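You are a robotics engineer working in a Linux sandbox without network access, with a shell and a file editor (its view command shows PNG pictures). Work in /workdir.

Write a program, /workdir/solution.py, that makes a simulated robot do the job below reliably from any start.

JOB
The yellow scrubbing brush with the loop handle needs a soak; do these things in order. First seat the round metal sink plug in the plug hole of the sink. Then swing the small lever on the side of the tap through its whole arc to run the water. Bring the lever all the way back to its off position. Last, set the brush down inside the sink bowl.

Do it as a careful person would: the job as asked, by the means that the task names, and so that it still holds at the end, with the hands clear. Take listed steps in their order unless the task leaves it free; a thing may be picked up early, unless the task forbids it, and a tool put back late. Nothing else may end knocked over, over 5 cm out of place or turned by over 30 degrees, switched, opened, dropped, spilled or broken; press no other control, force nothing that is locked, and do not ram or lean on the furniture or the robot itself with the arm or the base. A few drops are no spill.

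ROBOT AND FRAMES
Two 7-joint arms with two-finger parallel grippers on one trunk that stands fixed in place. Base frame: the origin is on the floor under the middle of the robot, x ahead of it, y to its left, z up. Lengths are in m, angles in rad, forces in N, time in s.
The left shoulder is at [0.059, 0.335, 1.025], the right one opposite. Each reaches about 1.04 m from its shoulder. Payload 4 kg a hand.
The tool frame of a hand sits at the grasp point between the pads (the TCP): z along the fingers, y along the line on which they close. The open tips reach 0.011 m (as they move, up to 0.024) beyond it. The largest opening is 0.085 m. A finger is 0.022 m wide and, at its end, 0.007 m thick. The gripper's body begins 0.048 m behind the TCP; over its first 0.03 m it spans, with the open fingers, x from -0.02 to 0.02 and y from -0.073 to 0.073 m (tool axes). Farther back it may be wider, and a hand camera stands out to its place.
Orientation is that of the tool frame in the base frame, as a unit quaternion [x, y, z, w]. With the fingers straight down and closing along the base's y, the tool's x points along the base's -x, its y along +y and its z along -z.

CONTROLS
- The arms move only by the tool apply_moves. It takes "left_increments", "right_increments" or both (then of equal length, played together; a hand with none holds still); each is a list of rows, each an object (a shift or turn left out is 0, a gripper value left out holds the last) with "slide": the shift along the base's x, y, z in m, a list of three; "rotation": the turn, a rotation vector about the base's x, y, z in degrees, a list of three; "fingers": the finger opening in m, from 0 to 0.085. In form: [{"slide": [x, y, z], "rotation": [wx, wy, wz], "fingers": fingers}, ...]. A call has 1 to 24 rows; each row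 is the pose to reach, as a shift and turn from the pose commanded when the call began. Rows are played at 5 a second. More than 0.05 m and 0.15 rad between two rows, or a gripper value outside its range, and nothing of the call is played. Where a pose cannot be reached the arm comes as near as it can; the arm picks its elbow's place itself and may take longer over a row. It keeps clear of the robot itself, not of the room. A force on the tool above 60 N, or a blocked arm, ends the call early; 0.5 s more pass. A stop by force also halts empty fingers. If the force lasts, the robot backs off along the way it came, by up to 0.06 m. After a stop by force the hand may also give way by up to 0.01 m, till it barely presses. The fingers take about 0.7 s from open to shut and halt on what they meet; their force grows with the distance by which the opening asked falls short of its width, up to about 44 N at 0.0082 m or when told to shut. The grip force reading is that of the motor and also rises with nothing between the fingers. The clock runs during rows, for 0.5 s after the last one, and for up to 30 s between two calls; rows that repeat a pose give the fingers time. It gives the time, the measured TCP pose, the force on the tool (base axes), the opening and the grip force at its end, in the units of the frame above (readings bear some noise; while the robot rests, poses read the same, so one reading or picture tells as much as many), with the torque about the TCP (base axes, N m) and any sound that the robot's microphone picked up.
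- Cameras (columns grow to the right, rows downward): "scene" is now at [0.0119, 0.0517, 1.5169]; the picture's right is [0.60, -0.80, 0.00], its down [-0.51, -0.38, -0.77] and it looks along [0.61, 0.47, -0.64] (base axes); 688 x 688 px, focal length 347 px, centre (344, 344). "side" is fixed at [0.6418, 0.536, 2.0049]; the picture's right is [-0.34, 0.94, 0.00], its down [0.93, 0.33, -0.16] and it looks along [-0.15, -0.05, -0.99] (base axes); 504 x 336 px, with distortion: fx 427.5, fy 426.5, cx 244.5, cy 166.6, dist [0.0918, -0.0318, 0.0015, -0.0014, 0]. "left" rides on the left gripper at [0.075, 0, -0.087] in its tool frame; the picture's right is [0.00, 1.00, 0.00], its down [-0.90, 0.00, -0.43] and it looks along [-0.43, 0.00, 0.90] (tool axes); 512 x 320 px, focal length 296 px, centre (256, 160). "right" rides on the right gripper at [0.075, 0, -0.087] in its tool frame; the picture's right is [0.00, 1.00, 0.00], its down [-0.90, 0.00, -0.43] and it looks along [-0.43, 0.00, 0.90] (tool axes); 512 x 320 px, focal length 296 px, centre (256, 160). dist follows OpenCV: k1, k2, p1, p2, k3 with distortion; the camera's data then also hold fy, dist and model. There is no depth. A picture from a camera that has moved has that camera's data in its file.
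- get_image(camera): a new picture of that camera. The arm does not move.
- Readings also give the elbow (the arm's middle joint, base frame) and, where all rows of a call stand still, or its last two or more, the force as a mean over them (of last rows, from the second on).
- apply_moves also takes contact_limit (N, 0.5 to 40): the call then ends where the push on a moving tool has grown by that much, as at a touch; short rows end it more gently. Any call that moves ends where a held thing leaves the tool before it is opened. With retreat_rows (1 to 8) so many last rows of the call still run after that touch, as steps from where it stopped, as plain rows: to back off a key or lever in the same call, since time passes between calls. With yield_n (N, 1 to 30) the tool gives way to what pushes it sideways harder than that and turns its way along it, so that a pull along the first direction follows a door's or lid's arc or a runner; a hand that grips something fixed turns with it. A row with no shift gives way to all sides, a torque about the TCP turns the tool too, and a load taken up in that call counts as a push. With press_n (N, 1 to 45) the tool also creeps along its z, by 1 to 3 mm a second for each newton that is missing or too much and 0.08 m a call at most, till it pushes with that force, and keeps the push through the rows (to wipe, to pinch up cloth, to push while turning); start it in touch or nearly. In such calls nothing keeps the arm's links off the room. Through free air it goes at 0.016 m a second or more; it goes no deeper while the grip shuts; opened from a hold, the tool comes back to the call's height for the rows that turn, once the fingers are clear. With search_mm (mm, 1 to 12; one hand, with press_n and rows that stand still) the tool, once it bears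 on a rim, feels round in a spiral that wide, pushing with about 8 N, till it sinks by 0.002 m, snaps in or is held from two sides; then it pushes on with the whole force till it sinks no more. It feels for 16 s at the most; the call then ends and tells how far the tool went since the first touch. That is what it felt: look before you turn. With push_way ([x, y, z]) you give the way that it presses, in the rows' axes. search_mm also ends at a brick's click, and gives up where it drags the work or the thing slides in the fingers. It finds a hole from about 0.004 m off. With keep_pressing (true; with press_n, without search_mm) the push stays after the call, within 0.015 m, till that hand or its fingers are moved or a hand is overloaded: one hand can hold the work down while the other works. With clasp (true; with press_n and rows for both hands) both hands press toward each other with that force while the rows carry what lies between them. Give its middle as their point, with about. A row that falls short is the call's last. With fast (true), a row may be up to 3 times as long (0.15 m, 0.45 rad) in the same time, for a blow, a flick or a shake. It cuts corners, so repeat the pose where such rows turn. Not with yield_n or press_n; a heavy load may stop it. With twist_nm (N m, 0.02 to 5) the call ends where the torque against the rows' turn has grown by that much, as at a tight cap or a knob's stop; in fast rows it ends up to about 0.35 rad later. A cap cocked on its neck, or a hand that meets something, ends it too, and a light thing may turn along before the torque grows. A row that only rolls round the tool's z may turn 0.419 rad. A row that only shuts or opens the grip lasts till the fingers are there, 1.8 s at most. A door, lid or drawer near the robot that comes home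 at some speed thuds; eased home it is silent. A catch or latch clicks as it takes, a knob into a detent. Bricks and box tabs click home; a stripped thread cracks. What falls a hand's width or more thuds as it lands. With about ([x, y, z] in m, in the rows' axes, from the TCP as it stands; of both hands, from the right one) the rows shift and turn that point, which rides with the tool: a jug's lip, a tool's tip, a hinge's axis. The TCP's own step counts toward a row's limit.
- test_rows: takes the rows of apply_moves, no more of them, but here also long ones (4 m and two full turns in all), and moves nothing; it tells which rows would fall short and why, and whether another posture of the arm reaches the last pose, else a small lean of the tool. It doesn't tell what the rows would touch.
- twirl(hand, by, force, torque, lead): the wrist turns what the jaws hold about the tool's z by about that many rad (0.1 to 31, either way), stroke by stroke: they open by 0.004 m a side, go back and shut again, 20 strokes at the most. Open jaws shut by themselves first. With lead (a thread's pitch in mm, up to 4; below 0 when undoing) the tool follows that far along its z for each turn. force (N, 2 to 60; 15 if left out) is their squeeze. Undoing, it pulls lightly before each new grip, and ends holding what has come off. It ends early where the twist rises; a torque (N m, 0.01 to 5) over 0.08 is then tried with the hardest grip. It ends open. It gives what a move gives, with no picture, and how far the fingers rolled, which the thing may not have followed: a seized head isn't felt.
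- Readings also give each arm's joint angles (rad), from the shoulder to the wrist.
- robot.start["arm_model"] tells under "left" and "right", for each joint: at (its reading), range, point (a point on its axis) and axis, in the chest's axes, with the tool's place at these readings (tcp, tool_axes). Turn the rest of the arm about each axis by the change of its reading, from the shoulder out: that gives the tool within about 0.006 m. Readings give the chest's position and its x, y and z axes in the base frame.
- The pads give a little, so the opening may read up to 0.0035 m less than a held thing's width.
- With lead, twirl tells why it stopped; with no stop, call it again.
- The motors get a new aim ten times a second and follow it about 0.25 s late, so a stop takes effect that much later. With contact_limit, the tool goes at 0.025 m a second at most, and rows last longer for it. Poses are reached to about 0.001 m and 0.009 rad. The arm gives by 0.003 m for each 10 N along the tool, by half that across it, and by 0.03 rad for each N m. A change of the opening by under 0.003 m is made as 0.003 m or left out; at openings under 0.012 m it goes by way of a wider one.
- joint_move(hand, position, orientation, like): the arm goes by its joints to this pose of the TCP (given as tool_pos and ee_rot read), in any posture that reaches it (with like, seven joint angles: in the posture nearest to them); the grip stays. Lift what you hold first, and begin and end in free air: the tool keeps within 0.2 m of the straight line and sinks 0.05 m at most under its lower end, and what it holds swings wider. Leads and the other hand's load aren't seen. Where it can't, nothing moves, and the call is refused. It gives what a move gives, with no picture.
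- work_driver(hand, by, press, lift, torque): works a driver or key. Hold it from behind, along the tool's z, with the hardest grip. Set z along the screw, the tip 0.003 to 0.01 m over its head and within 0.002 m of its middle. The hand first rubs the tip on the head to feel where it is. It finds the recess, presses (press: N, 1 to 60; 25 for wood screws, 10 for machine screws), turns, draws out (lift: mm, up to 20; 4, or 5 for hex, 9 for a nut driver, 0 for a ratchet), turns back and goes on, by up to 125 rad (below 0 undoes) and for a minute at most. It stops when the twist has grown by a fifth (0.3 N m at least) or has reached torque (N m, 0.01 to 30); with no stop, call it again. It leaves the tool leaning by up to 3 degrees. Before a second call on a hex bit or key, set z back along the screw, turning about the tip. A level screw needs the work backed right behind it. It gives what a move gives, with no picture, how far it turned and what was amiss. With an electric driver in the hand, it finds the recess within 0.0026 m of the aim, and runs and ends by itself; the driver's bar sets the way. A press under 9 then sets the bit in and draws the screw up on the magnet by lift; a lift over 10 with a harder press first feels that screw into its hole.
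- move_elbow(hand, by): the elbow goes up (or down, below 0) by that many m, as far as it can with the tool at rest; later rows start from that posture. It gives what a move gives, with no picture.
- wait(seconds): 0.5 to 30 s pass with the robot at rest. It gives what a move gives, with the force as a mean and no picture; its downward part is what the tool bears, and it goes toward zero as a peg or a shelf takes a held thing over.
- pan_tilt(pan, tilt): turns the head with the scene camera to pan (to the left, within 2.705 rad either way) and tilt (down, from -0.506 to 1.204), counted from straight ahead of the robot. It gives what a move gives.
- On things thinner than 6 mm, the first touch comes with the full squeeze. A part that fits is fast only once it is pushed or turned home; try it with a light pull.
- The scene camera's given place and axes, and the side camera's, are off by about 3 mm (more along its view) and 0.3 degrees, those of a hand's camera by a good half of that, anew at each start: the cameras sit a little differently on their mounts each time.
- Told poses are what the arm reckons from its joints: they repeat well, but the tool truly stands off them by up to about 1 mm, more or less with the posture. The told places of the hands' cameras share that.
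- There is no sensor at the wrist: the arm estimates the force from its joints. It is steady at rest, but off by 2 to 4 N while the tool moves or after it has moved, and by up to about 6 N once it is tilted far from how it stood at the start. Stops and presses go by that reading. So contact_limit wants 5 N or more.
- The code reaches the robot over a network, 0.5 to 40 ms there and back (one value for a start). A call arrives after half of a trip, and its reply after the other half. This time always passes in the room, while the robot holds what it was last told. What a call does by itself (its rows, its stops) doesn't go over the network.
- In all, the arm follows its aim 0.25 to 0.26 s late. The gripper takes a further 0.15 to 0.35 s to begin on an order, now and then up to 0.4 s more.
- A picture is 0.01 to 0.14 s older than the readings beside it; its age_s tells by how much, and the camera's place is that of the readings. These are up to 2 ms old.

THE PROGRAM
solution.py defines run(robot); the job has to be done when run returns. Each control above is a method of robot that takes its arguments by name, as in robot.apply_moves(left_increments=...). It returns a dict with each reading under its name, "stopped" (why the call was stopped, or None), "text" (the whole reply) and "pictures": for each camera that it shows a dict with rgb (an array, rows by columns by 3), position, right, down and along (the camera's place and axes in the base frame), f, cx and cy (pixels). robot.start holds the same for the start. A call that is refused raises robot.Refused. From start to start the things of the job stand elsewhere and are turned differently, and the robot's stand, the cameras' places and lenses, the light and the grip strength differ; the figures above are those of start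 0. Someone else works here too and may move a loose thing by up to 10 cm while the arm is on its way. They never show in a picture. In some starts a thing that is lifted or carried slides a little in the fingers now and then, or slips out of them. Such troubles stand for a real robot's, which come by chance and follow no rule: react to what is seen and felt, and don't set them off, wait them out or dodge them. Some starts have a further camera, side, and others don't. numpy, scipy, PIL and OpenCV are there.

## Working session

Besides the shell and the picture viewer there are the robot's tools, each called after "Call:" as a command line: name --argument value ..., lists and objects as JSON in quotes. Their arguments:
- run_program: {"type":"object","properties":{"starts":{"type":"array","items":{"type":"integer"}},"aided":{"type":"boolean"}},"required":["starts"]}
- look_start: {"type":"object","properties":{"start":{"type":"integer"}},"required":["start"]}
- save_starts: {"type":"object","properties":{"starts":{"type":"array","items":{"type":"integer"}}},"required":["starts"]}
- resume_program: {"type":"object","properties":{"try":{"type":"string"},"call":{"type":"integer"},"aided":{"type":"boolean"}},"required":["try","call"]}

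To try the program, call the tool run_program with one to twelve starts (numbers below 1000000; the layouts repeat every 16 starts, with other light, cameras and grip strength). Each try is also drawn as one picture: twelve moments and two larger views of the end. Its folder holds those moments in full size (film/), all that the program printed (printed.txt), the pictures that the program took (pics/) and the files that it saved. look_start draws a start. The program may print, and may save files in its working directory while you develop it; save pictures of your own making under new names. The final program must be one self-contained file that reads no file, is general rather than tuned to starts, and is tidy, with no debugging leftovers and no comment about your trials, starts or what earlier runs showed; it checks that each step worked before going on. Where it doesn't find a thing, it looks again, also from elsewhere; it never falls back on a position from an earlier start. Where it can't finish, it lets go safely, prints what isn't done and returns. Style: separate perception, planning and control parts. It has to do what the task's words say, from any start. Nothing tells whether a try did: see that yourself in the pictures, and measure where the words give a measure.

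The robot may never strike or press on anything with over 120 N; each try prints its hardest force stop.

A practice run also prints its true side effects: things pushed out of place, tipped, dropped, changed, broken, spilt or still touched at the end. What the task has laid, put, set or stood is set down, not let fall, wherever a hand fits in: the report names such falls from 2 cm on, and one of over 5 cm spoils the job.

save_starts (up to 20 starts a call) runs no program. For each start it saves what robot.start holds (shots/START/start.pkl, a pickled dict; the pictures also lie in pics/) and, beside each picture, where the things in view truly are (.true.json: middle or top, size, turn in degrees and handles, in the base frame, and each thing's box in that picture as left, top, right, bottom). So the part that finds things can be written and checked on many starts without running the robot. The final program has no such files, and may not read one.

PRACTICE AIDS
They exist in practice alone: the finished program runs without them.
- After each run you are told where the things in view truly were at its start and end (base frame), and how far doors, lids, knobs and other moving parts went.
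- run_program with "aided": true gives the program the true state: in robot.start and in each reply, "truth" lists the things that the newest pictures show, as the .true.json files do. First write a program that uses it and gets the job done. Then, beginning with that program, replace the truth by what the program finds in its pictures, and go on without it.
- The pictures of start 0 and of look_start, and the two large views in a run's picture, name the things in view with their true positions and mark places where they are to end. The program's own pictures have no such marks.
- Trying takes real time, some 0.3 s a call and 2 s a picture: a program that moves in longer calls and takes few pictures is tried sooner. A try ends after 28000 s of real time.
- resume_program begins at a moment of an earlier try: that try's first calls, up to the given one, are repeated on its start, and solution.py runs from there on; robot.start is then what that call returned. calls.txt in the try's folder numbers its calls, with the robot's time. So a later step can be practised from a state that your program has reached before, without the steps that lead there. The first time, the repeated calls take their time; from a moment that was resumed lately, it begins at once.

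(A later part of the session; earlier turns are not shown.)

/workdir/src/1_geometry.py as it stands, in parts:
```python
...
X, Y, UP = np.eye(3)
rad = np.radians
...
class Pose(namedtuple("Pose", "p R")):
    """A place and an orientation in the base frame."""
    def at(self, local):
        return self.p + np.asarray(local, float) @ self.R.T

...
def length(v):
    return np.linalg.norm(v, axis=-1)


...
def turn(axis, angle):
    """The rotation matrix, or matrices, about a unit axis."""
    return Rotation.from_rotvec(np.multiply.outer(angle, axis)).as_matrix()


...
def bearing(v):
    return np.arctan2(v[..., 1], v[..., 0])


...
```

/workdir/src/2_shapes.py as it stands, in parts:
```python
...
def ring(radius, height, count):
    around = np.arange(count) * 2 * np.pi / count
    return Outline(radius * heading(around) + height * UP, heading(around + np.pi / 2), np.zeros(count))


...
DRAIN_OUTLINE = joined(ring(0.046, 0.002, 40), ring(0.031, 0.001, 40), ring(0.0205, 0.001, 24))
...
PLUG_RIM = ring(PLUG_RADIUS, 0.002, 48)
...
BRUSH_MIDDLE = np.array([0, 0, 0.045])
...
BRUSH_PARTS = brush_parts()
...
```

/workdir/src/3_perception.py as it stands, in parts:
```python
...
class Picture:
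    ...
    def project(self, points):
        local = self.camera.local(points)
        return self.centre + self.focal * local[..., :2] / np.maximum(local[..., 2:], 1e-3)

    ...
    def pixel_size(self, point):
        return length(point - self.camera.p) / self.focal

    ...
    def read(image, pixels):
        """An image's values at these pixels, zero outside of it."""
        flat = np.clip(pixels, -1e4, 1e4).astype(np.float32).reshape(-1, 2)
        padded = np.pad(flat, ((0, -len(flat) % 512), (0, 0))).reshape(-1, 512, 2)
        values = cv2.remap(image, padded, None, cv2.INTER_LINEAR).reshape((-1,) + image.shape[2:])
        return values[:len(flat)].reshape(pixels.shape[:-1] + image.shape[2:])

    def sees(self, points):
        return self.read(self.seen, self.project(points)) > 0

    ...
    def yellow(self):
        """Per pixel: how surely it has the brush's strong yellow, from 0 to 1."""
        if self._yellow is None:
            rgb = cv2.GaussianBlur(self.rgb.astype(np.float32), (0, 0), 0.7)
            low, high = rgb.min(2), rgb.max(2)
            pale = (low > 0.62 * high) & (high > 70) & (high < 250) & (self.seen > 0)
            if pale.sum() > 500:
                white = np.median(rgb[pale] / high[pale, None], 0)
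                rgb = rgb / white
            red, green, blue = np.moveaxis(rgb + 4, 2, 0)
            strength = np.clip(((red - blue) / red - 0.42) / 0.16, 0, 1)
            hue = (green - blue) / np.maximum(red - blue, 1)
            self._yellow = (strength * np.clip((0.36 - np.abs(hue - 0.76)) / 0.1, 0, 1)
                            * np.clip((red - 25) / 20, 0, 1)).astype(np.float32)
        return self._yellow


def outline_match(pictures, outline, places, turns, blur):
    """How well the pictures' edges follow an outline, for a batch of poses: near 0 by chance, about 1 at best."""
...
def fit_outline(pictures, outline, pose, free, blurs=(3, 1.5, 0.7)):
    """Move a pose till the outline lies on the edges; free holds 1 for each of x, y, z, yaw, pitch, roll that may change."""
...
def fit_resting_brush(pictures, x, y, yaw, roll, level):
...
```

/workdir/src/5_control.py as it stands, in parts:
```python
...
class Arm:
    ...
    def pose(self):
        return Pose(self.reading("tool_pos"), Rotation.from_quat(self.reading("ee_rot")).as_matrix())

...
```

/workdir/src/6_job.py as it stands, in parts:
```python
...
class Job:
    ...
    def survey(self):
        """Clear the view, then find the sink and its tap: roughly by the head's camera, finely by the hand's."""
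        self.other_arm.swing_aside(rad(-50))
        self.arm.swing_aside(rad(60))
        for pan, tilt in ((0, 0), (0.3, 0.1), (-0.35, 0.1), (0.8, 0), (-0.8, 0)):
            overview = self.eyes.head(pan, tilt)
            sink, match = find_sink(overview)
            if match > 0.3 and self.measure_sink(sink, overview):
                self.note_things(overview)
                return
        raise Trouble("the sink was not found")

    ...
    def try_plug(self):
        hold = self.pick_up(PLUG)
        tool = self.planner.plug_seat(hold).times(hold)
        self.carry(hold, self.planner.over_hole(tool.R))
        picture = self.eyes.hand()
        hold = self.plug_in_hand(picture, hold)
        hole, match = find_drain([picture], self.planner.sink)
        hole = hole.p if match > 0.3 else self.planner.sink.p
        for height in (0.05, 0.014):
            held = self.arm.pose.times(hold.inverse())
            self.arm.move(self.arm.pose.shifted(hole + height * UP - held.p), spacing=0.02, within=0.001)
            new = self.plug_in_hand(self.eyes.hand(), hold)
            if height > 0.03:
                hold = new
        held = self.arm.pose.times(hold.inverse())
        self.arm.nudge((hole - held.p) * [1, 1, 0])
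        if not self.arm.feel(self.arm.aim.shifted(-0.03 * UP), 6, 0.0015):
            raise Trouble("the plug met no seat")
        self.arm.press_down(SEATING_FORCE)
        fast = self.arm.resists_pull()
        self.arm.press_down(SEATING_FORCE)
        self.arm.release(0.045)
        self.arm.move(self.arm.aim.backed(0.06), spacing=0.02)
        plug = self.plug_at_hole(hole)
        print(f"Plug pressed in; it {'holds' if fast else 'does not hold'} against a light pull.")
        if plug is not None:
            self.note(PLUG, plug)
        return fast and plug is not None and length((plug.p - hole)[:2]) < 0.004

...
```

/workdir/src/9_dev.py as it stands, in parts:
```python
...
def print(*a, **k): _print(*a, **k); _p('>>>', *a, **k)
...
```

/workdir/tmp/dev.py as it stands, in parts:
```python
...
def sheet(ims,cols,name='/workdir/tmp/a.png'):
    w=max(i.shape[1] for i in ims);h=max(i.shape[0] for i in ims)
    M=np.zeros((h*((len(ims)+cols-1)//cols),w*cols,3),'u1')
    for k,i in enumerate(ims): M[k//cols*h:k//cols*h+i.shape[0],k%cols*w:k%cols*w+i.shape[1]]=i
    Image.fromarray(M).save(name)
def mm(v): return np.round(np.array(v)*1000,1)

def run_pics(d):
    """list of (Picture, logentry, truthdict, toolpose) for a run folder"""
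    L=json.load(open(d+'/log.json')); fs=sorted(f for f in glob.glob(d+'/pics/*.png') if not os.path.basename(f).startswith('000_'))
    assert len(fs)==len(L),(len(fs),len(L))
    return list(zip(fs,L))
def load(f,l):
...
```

Call:
run_program --starts '[1,2,3,4,5,6]' --aided true

```text
start 1: the program ran to its end; ended at 149 s after 87 calls; force stops 0; side effects: none; picture: runs/008_start1/film.png
truly, at the start (base frame, m): plug middle [0.444, 0.277, 0.923], turned 31.0 degrees; kitchen sink plug hole top [0.398, 0.766, 0.74], turned -45.0 degrees; tap lever middle [0.585, 0.869, 0.982], turned to -0.0 degrees (shut 0.0, open 40.0); scrubbing brush middle [0.589, 0.181, 0.952], turned -70.0 degrees; sink bowl inside top [0.377, 0.745, 0.74], turned -45.0 degrees; tap spout middle [0.51, 0.84, 1.182], turned to 20.0 degrees (shut 0.0, open 60.0); sponge middle [0.683, 0.262, 0.926]
truly, at the end (base frame, m): plug middle [0.399, 0.766, 0.753], turned 84.0 degrees; kitchen sink plug hole top [0.398, 0.766, 0.74], turned -45.0 degrees; tap lever middle [0.585, 0.869, 0.982], turned to -0.0 degrees (shut 0.0, open 40.0); scrubbing brush middle [0.278, 0.75, 0.782], turned 105.0 degrees; sink bowl inside top [0.377, 0.745, 0.74], turned -45.0 degrees; pump valve middle [0.364, -0.673, 0.99], turned to -0.0 degrees (shut 0.0, open 90.0); tap spout middle [0.51, 0.84, 1.182], turned to 20.0 degrees (shut 0.0, open 60.0)
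truly, parts that move: tap lever turns from 0 (shut) to 40 (open) degrees: -0 at the start, -0 to 40 on the way, -0 at the end; tap spout turns from 0 (shut) to 60 (open) degrees: 20 at the start, 20 to 20 on the way, 20 at the end; top drawer slides from 0 (shut) to 475 (open) mm: 0 at the start, 0 to 0 on the way, 0 at the end; right kitchen window bolt slides from 0 (shut) to 26 (open) mm: -0 at the start, -0 to -0 on the way, -0 at the end; left kitchen window bolt slides from 0 (shut) to 26 (open) mm: -0 at the start, -0 to -0 on the way, -0 at the end; second drawer slides from 0 (shut) to 475 (open) mm: 0 at the start, 0 to 0 on the way, 0 at the end; pump valve turns from 0 (shut) to 90 (open) degrees: -0 at the start, -0 to -0 on the way, -0 at the end
Plug pressed in; it holds against a light pull.
Lever swung to its stop at 43 degrees.
Lever back at 1 degrees.
The job is done.

start 2: the program ran to its end; ended at 145 s after 88 calls; force stops 0; side effects: none; picture: runs/008_start2/film.png
truly, at the start (base frame, m): plug middle [0.467, 0.382, 0.923], turned -5.0 degrees; kitchen sink plug hole top [0.398, 0.766, 0.74], turned -45.0 degrees; tap lever middle [0.585, 0.869, 0.982], turned to -0.0 degrees (shut 0.0, open 40.0); scrubbing brush middle [0.54, 0.227, 0.952], turned -104.0 degrees; sink bowl inside top [0.377, 0.745, 0.74], turned -45.0 degrees; tap spout middle [0.51, 0.84, 1.182], turned to 20.0 degrees (shut 0.0, open 60.0)
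truly, at the end (base frame, m): plug middle [0.399, 0.766, 0.754], turned 34.0 degrees; kitchen sink plug hole top [0.398, 0.766, 0.74], turned -45.0 degrees; tap lever middle [0.585, 0.869, 0.982], turned to -0.0 degrees (shut 0.0, open 40.0); scrubbing brush middle [0.263, 0.755, 0.782], turned 116.0 degrees; sink bowl inside top [0.377, 0.745, 0.74], turned -45.0 degrees; pump valve middle [0.364, -0.673, 0.99], turned to -0.0 degrees (shut 0.0, open 90.0); tap spout middle [0.51, 0.84, 1.182], turned to 20.0 degrees (shut 0.0, open 60.0)
truly, parts that move: tap lever turns from 0 (shut) to 40 (open) degrees: -0 at the start, -0 to 40 on the way, -0 at the end; tap spout turns from 0 (shut) to 60 (open) degrees: 20 at the start, 20 to 20 on the way, 20 at the end; right kitchen window bolt slides from 0 (shut) to 26 (open) mm: -0 at the start, -0 to -0 on the way, -0 at the end; left kitchen window bolt slides from 0 (shut) to 26 (open) mm: -0 at the start, -0 to -0 on the way, -0 at the end; top drawer slides from 0 (shut) to 475 (open) mm: 0 at the start, 0 to 0 on the way, 0 at the end; pump valve turns from 0 (shut) to 90 (open) degrees: -0 at the start, -0 to -0 on the way, -0 at the end
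Plug pressed in; it holds against a light pull.
Lever swung to its stop at 42 degrees.
Lever back at -0 degrees.
The job is done.

start 3: the program ran to its end; ended at 156 s after 100 calls; force stops 0; side effects: none; picture: runs/008_start3/film.png
truly, at the start (base frame, m): plug middle [0.501, 0.477, 0.923], turned -120.0 degrees; kitchen sink plug hole top [0.363, 0.801, 0.74], turned -45.0 degrees; tap lever middle [0.55, 0.904, 0.982], turned to -0.0 degrees (shut 0.0, open 40.0); scrubbing brush middle [0.54, 0.242, 0.952], turned -21.0 degrees; sink bowl inside top [0.342, 0.78, 0.74], turned -45.0 degrees; sponge middle [0.653, 0.354, 0.926]
truly, at the end (base frame, m): plug middle [0.365, 0.803, 0.753], turned -79.0 degrees; kitchen sink plug hole top [0.363, 0.801, 0.74], turned -45.0 degrees; tap lever middle [0.55, 0.904, 0.982], turned to -0.0 degrees (shut 0.0, open 40.0); scrubbing brush middle [0.239, 0.835, 0.782], turned 74.0 degrees; sink bowl inside top [0.342, 0.78, 0.74], turned -45.0 degrees; pump valve middle [0.329, -0.637, 0.99], turned to -0.0 degrees (shut 0.0, open 90.0)
truly, parts that move: tap lever turns from 0 (shut) to 40 (open) degrees: -0 at the start, -0 to 40 on the way, -0 at the end; tap spout turns from 0 (shut) to 60 (open) degrees: 20 at the start, 20 to 20 on the way, 20 at the end; top drawer slides from 0 (shut) to 475 (open) mm: 0 at the start, 0 to 0 on the way, 0 at the end; right sink cupboard door turns from 0 (shut) to 94 (open) degrees: 0 at the start, 0 to 0 on the way, 0 at the end; right kitchen window bolt slides from 0 (shut) to 26 (open) mm: -0 at the start, -0 to -0 on the way, -0 at the end; left kitchen window bolt slides from 0 (shut) to 26 (open) mm: -0 at the start, -0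 to -0 on the way, -0 at the end; second drawer slides from 0 (shut) to 475 (open) mm: 0 at the start, 0 to 0 on the way, 0 at the end; pump valve turns from 0 (shut) to 90 (open) degrees: -0 at the start, -0 to -0 on the way, -0 at the end
The plug slipped out of the fingers; looking for it.
Plug pressed in; it holds against a light pull.
Lever swung to its stop at 42 degrees.
Lever back at 1 degrees.
The job is done.

start 4: the program ran to its end; ended at 126 s after 71 calls; force stops 0; side effects: none; picture: runs/008_start4/film.png
truly, at the start (base frame, m): plug middle [0.601, 0.385, 0.923], turned -14.0 degrees; kitchen sink plug hole top [0.398, 0.766, 0.74], turned -45.0 degrees; tap lever middle [0.585, 0.869, 0.982], turned to -0.0 degrees (shut 0.0, open 40.0); scrubbing brush middle [0.464, 0.294, 0.952], turned -66.0 degrees; sink bowl inside top [0.377, 0.745, 0.74], turned -45.0 degrees; tap spout middle [0.51, 0.84, 1.182], turned to 20.0 degrees (shut 0.0, open 60.0); sponge middle [0.681, 0.31, 0.926]
truly, at the end (base frame, m): plug middle [0.4, 0.766, 0.753], turned 25.0 degrees; kitchen sink plug hole top [0.398, 0.766, 0.74], turned -45.0 degrees; tap lever middle [0.585, 0.869, 0.982], turned to -0.0 degrees (shut 0.0, open 40.0); scrubbing brush middle [0.464, 0.294, 0.952], turned -66.0 degrees; sink bowl inside top [0.377, 0.745, 0.74], turned -45.0 degrees; pump valve middle [0.364, -0.673, 0.99], turned to -0.0 degrees (shut 0.0, open 90.0); tap spout middle [0.51, 0.84, 1.182], turned to 20.0 degrees (shut 0.0, open 60.0)
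truly, parts that move: tap lever turns from 0 (shut) to 40 (open) degrees: -0 at the start, -0 to 40 on the way, -0 at the end; tap spout turns from 0 (shut) to 60 (open) degrees: 20 at the start, 20 to 20 on the way, 20 at the end; top drawer slides from 0 (shut) to 475 (open) mm: 0 at the start, 0 to 0 on the way, 0 at the end; second drawer slides from 0 (shut) to 475 (open) mm: 0 at the start, 0 to 0 on the way, 0 at the end; right kitchen window bolt slides from 0 (shut) to 26 (open) mm: -0 at the start, -0 to -0 on the way, -0 at the end; left kitchen window bolt slides from 0 (shut) to 26 (open) mm: -0 at the start, -0 to -0 on the way, -0 at the end; pump valve turns from 0 (shut) to 90 (open) degrees: -0 at the start, -0 to -0 on the way, -0 at the end
Plug pressed in; it holds against a light pull.
Lever swung to its stop at 42 degrees.
Lever back at 2 degrees.
Not done: set the brush in the bowl (the hand cannot reach the brush).

start 5: the program ran to its end; ended at 150 s after 91 calls; force stops 0; side effects: none; picture: runs/008_start5/film.png
truly, at the start (base frame, m): plug middle [0.602, 0.448, 0.923], turned -87.0 degrees; kitchen sink plug hole top [0.398, 0.766, 0.74], turned -45.0 degrees; tap lever middle [0.585, 0.869, 0.982], turned to -0.0 degrees (shut 0.0, open 40.0); scrubbing brush middle [0.45, 0.283, 0.952], turned 117.0 degrees; sink bowl inside top [0.377, 0.745, 0.74], turned -45.0 degrees; tap spout middle [0.51, 0.84, 1.182], turned to 20.0 degrees (shut 0.0, open 60.0); sponge middle [0.689, 0.319, 0.926]
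truly, at the end (base frame, m): plug middle [0.401, 0.767, 0.753], turned -55.0 degrees; kitchen sink plug hole top [0.398, 0.766, 0.74], turned -45.0 degrees; tap lever middle [0.585, 0.869, 0.982], turned to 0.0 degrees (shut 0.0, open 40.0); scrubbing brush middle [0.283, 0.758, 0.782], turned -60.0 degrees; sink bowl inside top [0.377, 0.745, 0.74], turned -45.0 degrees; pump valve middle [0.364, -0.673, 0.99], turned to -0.0 degrees (shut 0.0, open 90.0); tap spout middle [0.51, 0.84, 1.182], turned to 20.0 degrees (shut 0.0, open 60.0)
truly, parts that move: tap lever turns from 0 (shut) to 40 (open) degrees: -0 at the start, -0 to 40 on the way, 0 at the end; tap spout turns from 0 (shut) to 60 (open) degrees: 20 at the start, 20 to 20 on the way, 20 at the end; top drawer slides from 0 (shut) to 475 (open) mm: 0 at the start, 0 to 0 on the way, 0 at the end; right kitchen window bolt slides from 0 (shut) to 26 (open) mm: -0 at the start, -0 to -0 on the way, -0 at the end; left kitchen window bolt slides from 0 (shut) to 26 (open) mm: -0 at the start, -0 to -0 on the way, -0 at the end; pump valve turns from 0 (shut) to 90 (open) degrees: -0 at the start, -0 to -0 on the way, -0 at the end
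Plug pressed in; it holds against a light pull.
Lever swung to its stop at 43 degrees.
Lever back at 1 degrees.
The job is done.

start 6: the program ran to its end; ended at 196 s after 117 calls; force stops 0; side effects: none; picture: runs/008_start6/film.png
truly, at the start (base frame, m): plug middle [0.489, 0.41, 0.923], turned 124.0 degrees; kitchen sink plug hole top [0.398, 0.766, 0.74], turned -45.0 degrees; tap lever middle [0.585, 0.869, 0.982], turned to -0.0 degrees (shut 0.0, open 40.0); scrubbing brush middle [0.608, 0.148, 0.952], turned -42.0 degrees; sink bowl inside top [0.377, 0.745, 0.74], turned -45.0 degrees; tap spout middle [0.51, 0.84, 1.182], turned to 20.0 degrees (shut 0.0, open 60.0); sponge middle [0.635, 0.264, 0.926]
truly, at the end (base frame, m): plug middle [0.4, 0.768, 0.753], turned 159.0 degrees; kitchen sink plug hole top [0.398, 0.766, 0.74], turned -45.0 degrees; tap lever middle [0.585, 0.869, 0.982], turned to 0.1 degrees (shut 0.0, open 40.0); scrubbing brush middle [0.274, 0.796, 0.782], turned 75.0 degrees; sink bowl inside top [0.377, 0.745, 0.74], turned -45.0 degrees; pump valve middle [0.364, -0.673, 0.99], turned to -0.0 degrees (shut 0.0, open 90.0); tap spout middle [0.51, 0.84, 1.182], turned to 20.0 degrees (shut 0.0, open 60.0)
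truly, parts that move: tap lever turns from 0 (shut) to 40 (open) degrees: -0 at the start, -0 to 40 on the way, 0.1 at the end; tap spout turns from 0 (shut) to 60 (open) degrees: 20 at the start, 20 to 20 on the way, 20 at the end; right kitchen window bolt slides from 0 (shut) to 26 (open) mm: -0 at the start, -0 to -0 on the way, -0 at the end; left kitchen window bolt slides from 0 (shut) to 26 (open) mm: -0 at the start, -0 to -0 on the way, -0 at the end; top drawer slides from 0 (shut) to 475 (open) mm: 0 at the start, 0 to 0 on the way, 0 at the end; second drawer slides from 0 (shut) to 475 (open) mm: 0 at the start, 0 to 0 on the way, 0 at the end; pump valve turns from 0 (shut) to 90 (open) degrees: -0 at the start, -0 to -0 on the way, -0 at the end
Plug pressed in; it holds against a light pull.
Lever swung to its stop at 42 degrees.
Lever back at 1 degrees.
The brush slipped out of the fingers; looking for it.
The brush slipped out of the fingers; looking for it.
The job is done.
```

```bash
cd /workdir
cat > tmp/v.sh <<'E'
#!/bin/bash
# v.sh dir from to : compact view of dev.txt
sed -n "${2:-1},${3:-1000}p" /workdir/runs/$1/dev.txt | sed -E 's/ q\[[^]]*\] e[0-9.]+//; s/STOP stopped in row ([0-9]+) \(left hand\): the force on the tool changed.*/TOUCH r\1/; s/, / /g; s/ypr\[0.0 0.0 0.0\]//; s/ +/ /g' | cut -c1-${4:-260}
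E
chmod +x tmp/v.sh; grep -n "STOP\|TEXT" runs/008_start3/dev.txt runs/008_start6/dev.txt | grep -v "changed by as much" | cut -c1-500; grep -n "slipped" runs/008_start*/dev.txt; tmp/v.sh 008_start3 20 55
```

```text
runs/008_start3/dev.txt:25:  [17] t26.8 go<carry<try_plug [0.3979, 0.6538, 0.9861] F[-0.1, -0.9, -0.8] op0.0 q[-0.6, 0.3, 0.4, 1.7, -0.4, 1.0, -2.1] e1.4239 STOP stopped in row 8 (left hand): the held thing left the tool; the commanded pose is now the measured one TEXT ['heard: thud']
runs/008_start6/dev.txt:98:  [76] t124.8 pick_up<try_brush [0.6008, 0.1516, 1.0266] F[0.4, 1.0, 1.2] op0.0 q[-0.1, 0.5, -0.5, 1.3, 0.2, 1.1, 0.3] e1.3921 STOP stopped in row 3 (left hand): the held thing left the tool; the commanded pose is now the measured one 
runs/008_start6/dev.txt:120:  [93] t152.4 go<carry<try_brush [0.4501, 0.4267, 1.0257] F[0.6, 1.3, -0.3] op0.0 q[-0.8, 0.2, -0.4, 1.7, -0.2, 1.2, 1.3] e1.434 STOP stopped in row 5 (left hand): the held thing left the tool; the commanded pose is now the measured one 
runs/008_start3/dev.txt:26:>>> The plug slipped out of the fingers; looking for it.
runs/008_start6/dev.txt:99:>>> The brush slipped out of the fingers; looking for it.
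runs/008_start6/dev.txt:121:>>> The brush slipped out of the fingers; looking for it.
 [13] t22.1 feel<approach<pick_up<try_plug [0.4995 0.4779 0.9451] F[0.0 -1.6 0.1] op0.0452 
 [14] pic 6 left still_there<approach<pick_up<try_plug
 = track_plug [0.5025 0.4773 0.9102] m=0.67 ERR [1.5 0.3 0.7] yaw -120.0 tilt 0 (0.1s)
 [15] t23.6 grip<pick_up<try_plug [0.4994 0.478 0.9455] F[-0.1 -1.4 0.1] op0.0203 
 [16] t24.7 pick_up<try_plug [0.4999 0.4784 0.9854] F[0.0 -0.8 -1.5] op0.0203 
 [17] t26.8 go<carry<try_plug [0.3979 0.6538 0.9861] F[-0.1 -0.9 -0.8] op0.0 STOP stopped in row 8 (left hand): the held thing left the tool; the commanded pose is now the measured one TEXT ['heard: thud']
>>> The plug slipped out of the fingers; looking for it.
 [18] t27.5 seat_plug [0.3871 0.6528 1.0245] F[0.0 -1.2 -0.1] op0.0 
 [19] t28.6 go<look_down_on<search [0.3469 0.6422 0.9316] F[0.0 -1.3 0.2] op0.0842 
 [20] pic 7 left look_down_on<search<pick_up<try_plug
 find_plugs others [0.16 0.16 0.16 0.16] = find_plugs [0.4158 0.6438 0.7384] m=0.87 ERR [0.8 -0.2 -1.1] yaw -119.0 tilt 0 (0.3s)
 [21] t30.7 go<approach<pick_up [0.3861 0.6581 0.8814] F[0.2 -1.7 -0.2] op0.085 
 [22] pic 8 left approach<pick_up<try_plug
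 find_plugs others [0.28 0.16 0.15 0.15] = find_plugs [0.4165 0.643 0.7384] m=0.70 ERR [1.5 -1.0 -1.1] yaw -119.0 tilt 0 (0.2s)
 [23] t32.4 approach<pick_up [0.3995 0.65 0.8281] F[0.5 -1.6 0.5] op0.0449 
 [24] pic 9 left approach<pick_up<try_plug
 find_plugs others [0.28 0.28 0.28 0.25] = find_plugs [0.4169 0.6431 0.7384] m=0.58 ERR [1.9 -0.9 -1.1] yaw -119.0 tilt 0 (0.2s)
 [25] t33.4 approach<pick_up [0.4003 0.6509 0.8287] F[0.4 -1.6 0.0] op0.0449 
 [26] t36.2 feel<approach<pick_up<try_plug [0.4133 0.645 0.7748] F[-0.5 -0.7 0.0] op0.0449 
 [27] pic 10 left still_there<approach<pick_up<try_plug
 = track_plug [0.4161 0.6431 0.7408] m=0.44 ERR [1.1 -0.9 1.3] yaw -119.0 tilt 0 (0.1s)
 [28] t38.3 grip<pick_up<try_plug [0.4136 0.6446 0.775] F[-0.5 -0.8 0.4] op0.0207 
 [29] t39.4 pick_up<try_plug [0.4133 0.6455 0.8158] F[-0.5 -2.1 -1.2] op0.0207 
 [30] t41.4 go<carry<try_plug [0.3685 0.8019 0.8849] F[-0.4 -2.3 -1.7] op0.0203 
 [31] pic 11 left try_plug<seat_plug
 = track_plug [0.3688 0.8019 0.851] ypr[44.2 0.3 0.1] m=0.55 ERR [-1.2 -0.1 1.5] yaw -78.0 tilt 0 (0.1s)
 = find_drain [0.3643 0.8016 0.7341] ypr[-44.5 0.0 0.0] m=0.94 ERR [1.3 0.6 -5.9] yaw -45.0 tilt None (0.1s)
 [32] t42.9 try_plug [0.364 0.8024 0.8177] F[-0.4 -1.0 -0.7] op0.0203 
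 [33] pic 12 left try_plug<seat_plug
 = track_plug [0.3651 0.8029 0.7836] ypr[44.2 0.2 0.1] m=0.69 ERR [0.1 -0.1 1.1] yaw -78.0 tilt 0 (0.1s)
 [34] t43.9 try_plug [0.3638 0.801 0.7825] F[-0.8 -0.9 0.5] op0.0203 
 [35] pic 13 left try_plug<seat_plug
 = track_plug [0.3635 0.8009 0.7482] ypr[44.1 0.2 0.1] m=0.51 ERR [-1.4 -1.1 0.7] yaw -78.0 tilt 0 (0.1s)
 [36] t44.7 nudge<try_plug<seat_plug [0.3627 0.8019 0.7825] F[-0.4 -1.2 0.2] op0.0203 
 [37] t46.8 feel<try_plug<seat_plug [0.3632 0.8021 0.777] F[0.7 -1.5 0.3] op0.0203 TOUCH r8
 [38] t48.9 nudge<press_down<try_plug [0.3637 0.8028 0.7745] F[-2.4 -5.4 18.6] op0.0203 
```

```bash
cd /workdir && tmp/v.sh 008_start6 88 150; grep "find_brushes" runs/008_start4/dev.txt
```

```text
 [68] t115.0 go<approach<pick_up [0.5718 0.1681 1.1203] F[2.1 -0.2 1.8] op0.0851 
 [69] pic 15 left approach<pick_up<try_brush
 find_brushes others [0.71 0.71 0.71 0.71] = find_brushes [0.6057 0.1465 0.9065] ypr[-40.9 0.0 0.0] m=0.85 ERR [-2.3 -1.5 -3.5] yaw -42.0 tilt 0 (0.6s)
 [70] t117.8 approach<pick_up [0.5887 0.1615 1.0391] F[1.3 1.1 2.1] op0.0604 
 [71] pic 16 left approach<pick_up<try_brush
 find_brushes others [0.67 0.67 0.66 0.63] = find_brushes [0.6058 0.1471 0.9065] ypr[-40.9 0.0 0.0] m=0.77 ERR [-2.2 -0.9 -3.5] yaw -42.0 tilt 0 (0.7s)
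 [72] t119.3 approach<pick_up [0.5888 0.1615 1.0389] F[1.0 1.2 2.1] op0.0604 
 [73] t122.2 feel<approach<pick_up<try_brush [0.6006 0.1515 0.9854] F[1.1 0.6 2.6] op0.0604 
 [74] pic 17 left still_there<approach<pick_up<try_brush
 [75] t123.6 grip<pick_up<try_brush [0.6005 0.1515 0.9859] F[0.4 1.2 5.2] op0.0255 
 [76] t124.8 pick_up<try_brush [0.6008 0.1516 1.0266] F[0.4 1.0 1.2] op0.0 STOP stopped in row 3 (left hand): the held thing left the tool; the commanded pose is now the measured one 
>>> The brush slipped out of the fingers; looking for it.
 [77] t125.5 place_brush [0.5928 0.1592 1.0649] F[0.7 0.5 0.6] op0.0 
 [78] t129.0 go<look_down_on<search [0.5795 0.1742 1.082] F[0.4 2.5 1.0] op0.0851 
 [79] t132.5 go<look_down_on<search [0.5667 0.1904 1.0991] F[0.0 0.7 1.5] op0.0851 
 [80] pic 18 left look_down_on<search<pick_up<try_brush
 find_brushes others [0.8 0.79 0.79 0.79] = find_brushes [0.6094 0.145 0.9065] ypr[-41.7 0.0 0.0] m=0.90 ERR [1.4 -0.0 -3.5] yaw -42.0 tilt 0 (0.5s)
 [81] t136.6 go<approach<pick_up [0.5708 0.1835 1.1103] F[1.0 1.1 0.9] op0.0851 
 [82] t140.2 go<approach<pick_up [0.5745 0.1759 1.1203] F[0.3 2.4 -0.6] op0.0851 
 [83] pic 19 left approach<pick_up<try_brush
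 find_brushes others [0.72 0.72 0.72 0.72] = find_brushes [0.6053 0.1448 0.9065] ypr[-40.9 0.0 0.0] m=0.86 ERR [-2.7 -0.2 -3.5] yaw -42.0 tilt 0 (0.6s)
 [84] t142.2 approach<pick_up [0.5874 0.1595 1.0381] F[2.4 1.1 0.4] op0.0604 
 [85] pic 20 left approach<pick_up<try_brush
 find_brushes others [0.67 0.67 0.67 0.63] = find_brushes [0.6049 0.1452 0.9065] ypr[-41.7 0.0 0.0] m=0.77 ERR [-3.1 0.2 -3.5] yaw -42.0 tilt 0 (0.7s)
 [86] t143.6 approach<pick_up [0.5876 0.1596 1.0383] F[1.6 1.0 1.6] op0.0604 
 [87] t146.5 feel<approach<pick_up<try_brush [0.5991 0.1504 0.985] F[0.8 1.8 1.1] op0.0604 
 [88] pic 21 left still_there<approach<pick_up<try_brush
 [89] t147.9 grip<pick_up<try_brush [0.5991 0.1503 0.9853] F[0.6 1.7 0.8] op0.0255 
 [90] t149.0 pick_up<try_brush [0.599 0.15 1.0255] F[2.1 2.1 1.3] op0.0255 
 [91] pic 22 left brush_in_hand<try_brush<place_brush
 = track_brush [0.6087 0.1446 0.9459] ypr[-40.7 -3.4 7.9] m=0.83 ERR [-3.0 -2.2 -4.6] yaw -42.0 tilt 0 (0.2s)
 [92] t151.1 go<carry<try_brush [0.5107 0.3043 1.0263] F[0.0 -0.4 -0.8] op0.0255 
 [93] t152.4 go<carry<try_brush [0.4501 0.4267 1.0257] F[0.6 1.3 -0.3] op0.0 STOP stopped in row 5 (left hand): the held thing left the tool; the commanded pose is now the measured one 
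>>> The brush slipped out of the fingers; looking for it.
 [94] t153.2 place_brush [0.4435 0.4354 1.0641] F[0.6 1.6 0.2] op0.0 
 [95] t157.3 go<look_down_on<search [0.4219 0.4385 1.0821] F[0.7 0.3 2.2] op0.0847 
 [96] t161.2 go<look_down_on<search [0.4004 0.4414 1.0995] F[0.3 2.4 0.3] op0.0847 
 [97] pic 23 left look_down_on<search<pick_up<try_brush
 find_brushes others [0.82 0.75 0.75 0.73] = find_brushes [0.4998 0.3602 0.9065] ypr[-38.3 0.0 0.0] m=0.82 ERR [3.8 0.2 -3.5] yaw -38.0 tilt 0 (0.5s)
 [98] t165.7 go<approach<pick_up [0.4408 0.4081 1.112] F[0.3 0.2 -0.7] op0.0847 
 [99] t169.4 go<approach<pick_up [0.4791 0.3764 1.1249] F[0.4 1.6 1.2] op0.0847 
 [100] pic 24 left approach<pick_up<try_brush
 find_brushes others [0.75 0.74 0.68 0.65] = find_brushes [0.4938 0.3597 0.9065] ypr[-37.4 0.0 0.0] m=0.75 ERR [-2.2 -0.3 -3.5] yaw -38.0 tilt 0 (0.6s)
 [101] t171.4 approach<pick_up [0.4821 0.3688 1.0407] F[-0.7 1.5 1.2] op0.06 
 [102] pic 25 left approach<pick_up<try_brush
 find_brushes others [0.75 0.68 0.66 0.66] = find_brushes [0.4937 0.3598 0.9065] ypr[-37.4 0.0 0.0] m=0.75 ERR [-2.3 -0.2 -3.5] yaw -38.0 tilt 0 (0.7s)
 [103] t172.9 approach<pick_up [0.4822 0.3687 1.0409] F[-0.7 1.5 1.1] op0.06 
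 [104] t175.8 feel<approach<pick_up<try_brush [0.488 0.364 0.9858] F[0.6 2.2 1.4] op0.06 
 [105] pic 26 left still_there<approach<pick_up<try_brush
 [106] t177.4 grip<pick_up<try_brush [0.488 0.3642 0.986] F[1.0 2.5 2.9] op0.0255 
 [107] t178.5 pick_up<try_brush [0.4878 0.364 1.0264] F[0.5 1.3 -1.1] op0.0255 
 [108] pic 27 left brush_in_hand<try_brush<place_brush
 = track_brush [0.4886 0.3508 0.9448] ypr[-34.4 4.9 -10.2] m=0.83 ERR [0.7 -3.1 -7.0] yaw -37.0 tilt 0 (0.4s)
 [109] t184.6 go<carry<try_brush [0.2771 0.7889 0.8667] F[-0.2 -0.1 0.8] op0.0258 
 [110] pic 28 left brush_in_hand<try_brush<place_brush
 = track_brush [0.2665 0.8019 0.7753] ypr[73.3 8.3 9.0] m=0.86 ERR [3.5 2.7 3.3] yaw 71.0 tilt 10 (0.4s)
 [111] t185.9 try_brush [0.2723 0.7821 0.848] F[-0.3 2.3 2.0] op0.0258 
 [112] t187.1 feel<try_brush<place_brush [0.2721 0.7828 0.8474] F[0.9 1.5 0.6] op0.0258 TOUCH r3
 [113] t188.2 release<try_brush<place_brush [0.272 0.7829 0.8475] F[1.4 1.6 1.9] op0.0559 
 [114] t189.5 try_brush [0.2672 0.7613 0.9032] F[1.0 0.9 0.1] op0.0559 
 [115] pic 29 left try_brush<place_brush
 find_brushes others [0.81 0.81 0.72 0.68] = find_brushes [0.2743 0.7948 0.7365] ypr[74.0 0.0 0.0] m=0.81 ERR [0.3 -1.2 -3.5] yaw 75.0 tilt 0 (0.6s)
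>>> The job is done.
    find_brushes others [0.41, 0.4, 0.39, 0.37]    = find_brushes [0.4555, 0.3004, 0.9104] ypr[-63.7, 0.0, 0.0] m=0.56 ERR [-8.5, 6.4, 0.4] yaw -66.0 tilt 0 (0.3s)
    find_brushes others [0.69, 0.69, 0.68, 0.67]    = find_brushes [0.4472, 0.2805, 0.9836] ypr[-63.4, 0.0, -146.7] m=0.71 ERR [3.8, -3.2, -3.5] yaw -66.0 tilt 0 (0.5s)
```

```bash
cd /workdir && cat >> tmp/dev.py <<'E'
def true_brush(T):
    b=T['scrubbing brush']; R=turn(UP,rad(b['yaw'])); return Pose(np.array(b['centre'])-R@[0,0,.042],R)
def draw_brush(pic,pose,im=None,col=(255,0,0),k=1):
    im=cv2.resize(pic.rgb,None,fx=k,fy=k,interpolation=cv2.INTER_CUBIC) if im is None else im
    for part in BRUSH_PARTS: cv2.polylines(im,[cv2.convexHull(np.int32((pic.project(pose.at(part))+.5)*k))],True,col,1)
    return im
def gray(a): return np.dstack([np.uint8(np.clip(a,0,1)*255)]*3)
E
cat > tmp/t3.py <<'E'
exec(open('/workdir/tmp/dev.py').read())
ims=[]
for d,idx in (('008_start4',(0,-1)),('008_start6',(26,27))):
  R=run_pics('/workdir/runs/'+d)
  for i in idx:
    pic,tool,T=load(*R[i]); print(T['scrubbing brush'])
    a=draw_brush(pic,true_brush(T)); b=gray(pic.yellow())
    if a.shape[0]>400: a=cv2.resize(a[240:400,330:586],None,fx=2,fy=2); b=cv2.resize(b[240:400,330:586],None,fx=2,fy=2)
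    ims+=[a,b]
sheet(ims,2)
E
python3 tmp/t3.py
```

```text
{'name': 'scrubbing brush', 'centre': [0.464, 0.294, 0.952], 'size': [0.163, 0.063, 0.084], 'yaw': -66.0, 'tilt': 0, 'foot_top_z': [0.91, 0.994], 'handles': [[0.46, 0.303, 0.985]]}
{'name': 'scrubbing brush', 'centre': [0.464, 0.294, 0.952], 'size': [0.163, 0.063, 0.084], 'yaw': -66.0, 'tilt': 0, 'foot_top_z': [0.91, 0.994], 'handles': [[0.46, 0.303, 0.985]]}
{'name': 'scrubbing brush', 'centre': [0.495, 0.358, 0.993], 'size': [0.163, 0.063, 0.084], 'yaw': -37.0, 'tilt': 0, 'foot_top_z': [0.95, 1.035], 'handles': [[0.488, 0.364, 1.026]]}
{'name': 'scrubbing brush', 'centre': [0.271, 0.803, 0.813], 'size': [0.163, 0.063, 0.084], 'yaw': 71.0, 'tilt': 10, 'foot_top_z': [0.762, 0.864], 'handles': [[0.273, 0.79, 0.845]]}
```

View /workdir/tmp/a.png

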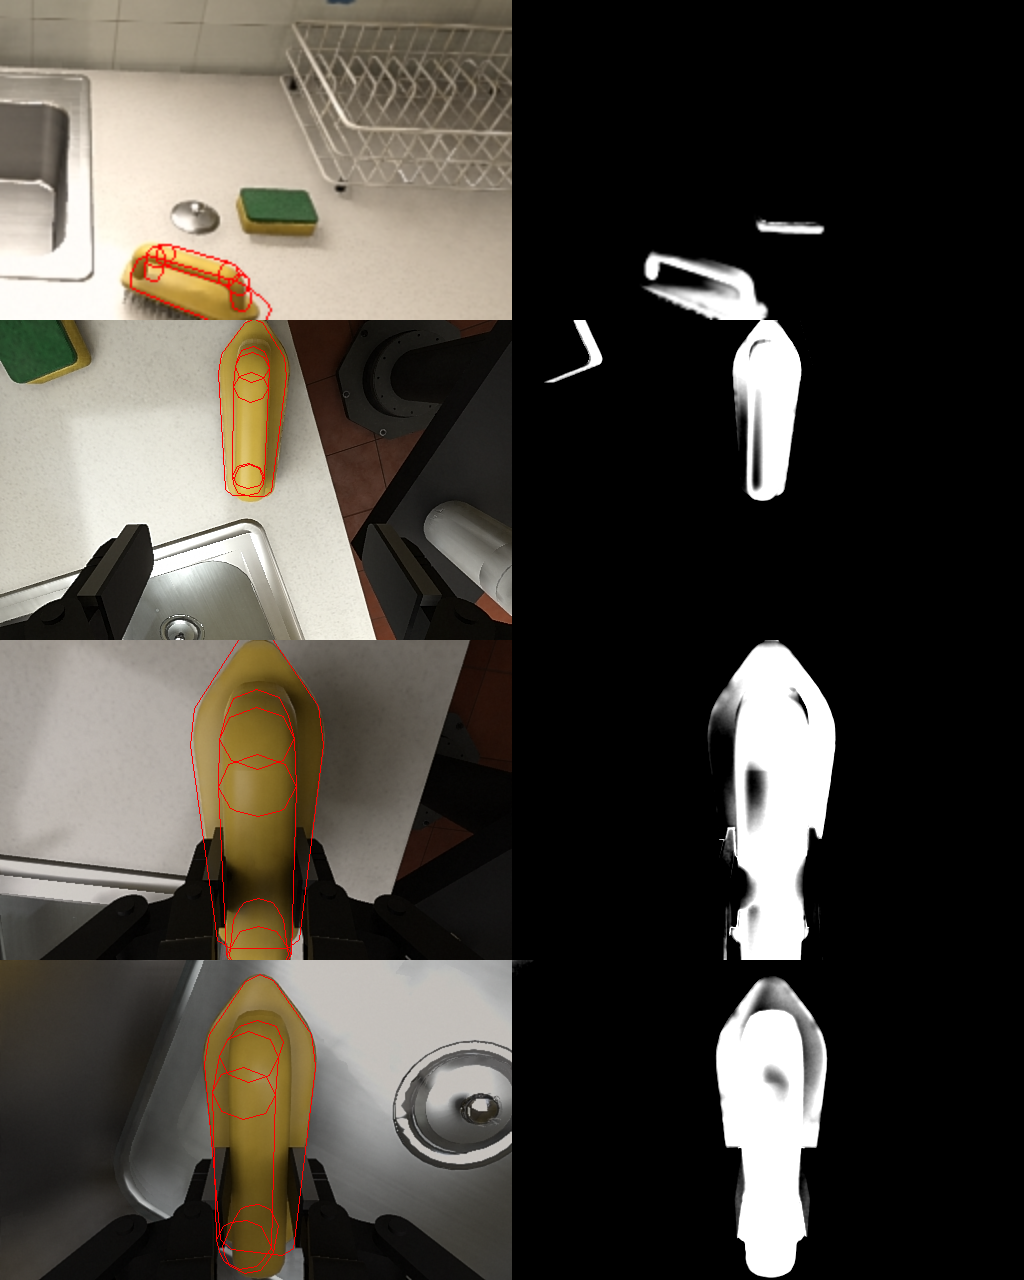

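```bash
cd /workdir && cat > tmp/t4.py <<'E'
exec(open('/workdir/tmp/dev.py').read())
def feats(pic):
    rgb=cv2.GaussianBlur(pic.rgb.astype(np.float32),(0,0),.7); low,high=rgb.min(2),rgb.max(2)
    pale=(low>.62*high)&(high>70)&(high<250)&(pic.seen>0); white=np.ones(3)
    if pale.sum()>500: white=np.median(rgb[pale]/high[pale,None],0); rgb=rgb/white
    r,g,b=np.moveaxis(rgb+4,2,0)
    return (r-b)/r,(g-b)/np.maximum(r-b,1),r,white
H=np.zeros((2,200,200))
for d in sorted(glob.glob('/workdir/runs/00[78]_*')):
  for f,l in run_pics(d):
    if l['cam']=='left' and 'brush' not in l['who'] and 'place' not in l['who']: continue
    pic,tool,T=load(f,l)
    if 'scrubbing brush' not in T or T['scrubbing brush']['tilt']>3: continue
    P=true_brush(T)
    if l['cam']=='scene':
        P=fit_resting_brush([pic],*P.at(BRUSH_MIDDLE)[:2],bearing(P.R[:,0]),0,.91)[0]
    m=np.zeros(pic.seen.shape,'u1')
    for part in BRUSH_PARTS: cv2.fillConvexPoly(m,cv2.convexHull(np.int32(pic.project(P.at(part)))),1)
    k=max(1,int(.004/pic.pixel_size(P.p)))
    ins=cv2.erode(m,np.ones((2*k+1,)*2,'u1'))&pic.seen; out=(cv2.dilate(m,np.ones((12*k+1,)*2,'u1'))-cv2.dilate(m,np.ones((2*k+3,)*2,'u1')))&pic.seen
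    if ins.sum()<50: continue
    s,h,r,w=feats(pic)
    for j,mk in enumerate((ins,out)): H[j]+=np.histogram2d(s[mk>0],h[mk>0],200,[[0,1],[0,1.5]])[0]/mk.sum()
    if l['cam']=='scene' or 'still' in l['who'] or l['who'].startswith('try_brush'):
      print(d[-6:],l['who'][:9],'in s',np.percentile(s[ins>0],[2,10,50]).round(2),'h',np.percentile(h[ins>0],[2,50,98]).round(2),'r',np.percentile(r[ins>0],[2,50,98]).round(),'| out s',np.percentile(s[out>0],[50,90,98]).round(2),w.round(2))
im=np.dstack([np.log1p(H[0]*3000)/6,np.log1p(H[1]*3000)/6,0*H[0]])
Image.fromarray(cv2.resize(np.uint8(np.clip(im,0,1)*255),None,fx=3,fy=3,interpolation=0)).save('/workdir/tmp/a.png')
E
python3 tmp/t4.py
```

```text
start0 survey<_r in s [0.44 0.55 0.63] h [0.69 0.77 0.79] r [ 84. 149. 214.] | out s [-0.05  0.13  0.15] [1.   0.97 0.86]
start0 still_the in s [0.36 0.46 0.63] h [0.72 0.77 0.8 ] r [ 80. 145. 211.] | out s [-0.01  0.16  0.2 ] [0.98 1.   0.95]
start0 try_brush in s [0.49 0.53 0.64] h [0.66 0.71 0.74] r [ 80. 164. 208.] | out s [0.   0.05 0.06] [0.91 0.99 1.  ]
start1 survey<_r in s [0.35 0.48 0.59] h [0.72 0.77 0.83] r [102. 157. 232.] | out s [-0.1   0.05  0.37] [1.   0.95 0.83]
start1 still_the in s [0.36 0.52 0.66] h [0.71 0.75 0.78] r [ 93. 119. 194.] | out s [0.01 0.63 0.66] [1.   0.97 0.93]
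start1 try_brush in s [0.45 0.48 0.62] h [0.7  0.73 0.75] r [116. 180. 222.] | out s [0.01 0.03 0.04] [0.97 0.98 1.  ]
start2 survey<_r in s [0.4  0.48 0.6 ] h [0.71 0.77 0.8 ] r [105. 176. 237.] | out s [-0.05  0.08  0.59] [1.   0.95 0.83]
start2 still_the in s [0.44 0.56 0.64] h [0.77 0.79 0.81] r [156. 209. 252.] | out s [0.01 0.6  0.69] [1.   0.98 0.89]
start2 try_brush in s [0.5  0.52 0.62] h [0.7  0.73 0.75] r [119. 168. 200.] | out s [0.   0.03 0.05] [0.98 1.   0.95]
start3 survey<_r in s [0.28 0.44 0.58] h [0.68 0.78 0.82] r [108. 187. 246.] | out s [-0.11  0.04  0.13] [1.   0.94 0.81]
start3 still_the in s [0.39 0.5  0.63] h [0.7  0.76 0.79] r [ 70. 124. 177.] | out s [0.02 0.19 0.53] [1.   0.98 0.95]
start3 try_brush in s [0.43 0.48 0.63] h [0.7  0.74 0.76] r [104. 148. 179.] | out s [-0.02  0.02  0.02] [0.97 0.99 1.  ]
start4 survey<_r in s [0.29 0.37 0.55] h [0.69 0.76 0.86] r [105. 186. 257.] | out s [-0.1   0.05  0.07] [1.   0.92 0.78]
start5 survey<_r in s [0.26 0.36 0.53] h [0.73 0.79 0.82] r [ 96. 167. 236.] | out s [-0.15 -0.01  0.03] [1.   0.98 0.86]
start5 still_the in s [0.42 0.53 0.62] h [0.71 0.78 0.8 ] r [107. 178. 210.] | out s [0.   0.25 0.28] [1.   0.99 0.95]
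start5 try_brush in s [0.42 0.47 0.62] h [0.67 0.74 0.76] r [107. 172. 204.] | out s [0.01 0.06 0.11] [0.97 1.   1.  ]
start6 survey<_r in s [0.11 0.46 0.56] h [0.7  0.8  0.83] r [ 82. 164. 226.] | out s [-0.18  0.12  0.51] [1.   0.96 0.8 ]
start6 still_the in s [0.33 0.4  0.64] h [0.71 0.76 0.79] r [ 72. 126. 201.] | out s [0.01 0.16 0.61] [1.   0.96 0.89]
start6 still_the in s [0.33 0.4  0.63] h [0.71 0.76 0.79] r [ 78. 135. 213.] | out s [0.01 0.17 0.66] [1.   0.96 0.9 ]
start6 still_the in s [0.4  0.45 0.64] h [0.71 0.76 0.79] r [ 64. 126. 177.] | out s [0.03 0.13 0.28] [1.   0.96 0.91]
start6 try_brush in s [0.44 0.49 0.63] h [0.69 0.73 0.74] r [ 98. 153. 183.] | out s [-0.01  0.02  0.02] [1.   1.   0.97]
```

View /workdir/tmp/a.png

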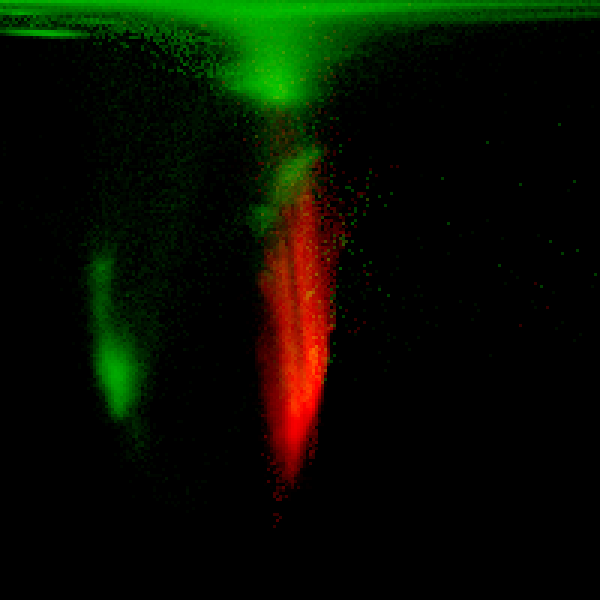

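```bash
cd /workdir && python3 - <<'E'
s=open('src/3_perception.py').read()
s=s.replace("pale = (low > 0.62 * high)","pale = (low > 0.74 * high)").replace("np.clip(((red - blue) / red - 0.42) / 0.16, 0, 1)","np.clip(((red - blue) / red - 0.24) / 0.14, 0, 1)")
s=s.replace("np.clip((0.36 - np.abs(hue - 0.76)) / 0.1, 0, 1)","np.clip((0.3 - np.abs(hue - 0.76)) / 0.1, 0, 1)")
open('src/3_perception.py','w').write(s)
E
cat > tmp/t5.py <<'E'
exec(open('/workdir/tmp/dev.py').read())
def scan(items,rs,zs):
    M=np.zeros((len(zs),len(rs)))
    for pic,P in items:
        for j,r in enumerate(rs):
            M[:,j]+=outline_match([pic],ring(r,0,60),P.p+zs[:,None]*UP,np.eye(3),.7)
    return M/len(items)
plugs=[];drains=[]
for d in sorted(glob.glob('/workdir/runs/00[78]_*')):
  seated=False
  for f,l in run_pics(d):
    if l['cam']!='left': continue
    if 'plug_at_hole' in l['who']: seated=True
    if seated: continue
    pic,tool,T=load(f,l)
    if 'plug' in T and 'measure' not in l['who'] and T['plug']['centre'][2]>.79:
        P=Pose(np.array(T['plug']['centre'])-[0,0,.0135],np.eye(3))
        if pic.sees(P.p[None]+[0,0,.0])[0] or True:
            Q,m=fit_outline([pic],PLUG_RIM,P,(1,1,0,0,0,0),(1.5,.7))
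            if m>.4 and length(Q.p-P.p)<.004: plugs.append((pic,Q))
    if 'kitchen sink plug hole' in T and ('measure_sink' in l['who'] or l['who'].startswith('plug_in_hand') and tool.p[2]>.85 or l['who'].startswith('try_plug') and tool.p[2]>.85 or 'look_down' in l['who']):
        P=Pose(np.array(T['kitchen sink plug hole']['top']),np.eye(3))
        Q,m=fit_outline([pic],DRAIN_OUTLINE,P,(1,1,0,0,0,0),(1.5,.7))
        if m>.4: drains.append((pic,Q))
print(len(plugs),len(drains))
rs=np.arange(.002,.052,.0005); zs=np.arange(.03,-.016,-.0005)
ims=[]
for it in (plugs,drains):
    M=scan(it,rs,zs); im=cv2.resize(cv2.applyColorMap(np.uint8(np.clip(M,0,1)*255),cv2.COLORMAP_TURBO)[...,::-1],None,fx=7,fy=7,interpolation=0).copy()
    for r in range(5,52,5): cv2.putText(im,str(r),(int((r-2)*14),12),0,.4,(255,255,255))
    for z in range(-15,30,5): cv2.putText(im,str(z),(0,int((30-z)*14)+7),0,.4,(255,255,255))
    ims.append(im)
    from scipy.ndimage import maximum_filter
    for i,j in zip(*np.where((M==maximum_filter(M,5))&(M>.35))): print(mm(rs[j]),mm(zs[i]),M[i,j].round(2),end=' | ')
    print()
sheet(ims,2)
E
python3 tmp/t5.py
```

```text
30 22
9.0 24.5 0.42 | 10.5 21.5 0.43 | 28.0 9.0 0.42 | 27.0 6.0 0.48 | 34.0 2.0 0.77 | 
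29.0 23.0 0.53 | 25.0 16.5 0.66 | 34.5 15.0 0.69 | 24.0 13.5 0.69 | 37.5 11.5 0.66 | 40.0 7.0 0.77 | 20.0 2.5 0.79 | 30.5 -0.0 0.98 | 44.5 -1.0 0.78 | 36.0 -7.0 0.79 | 24.0 -8.0 0.43 | 12.5 -11.5 0.47 | 29.0 -15.5 0.53 | 
```

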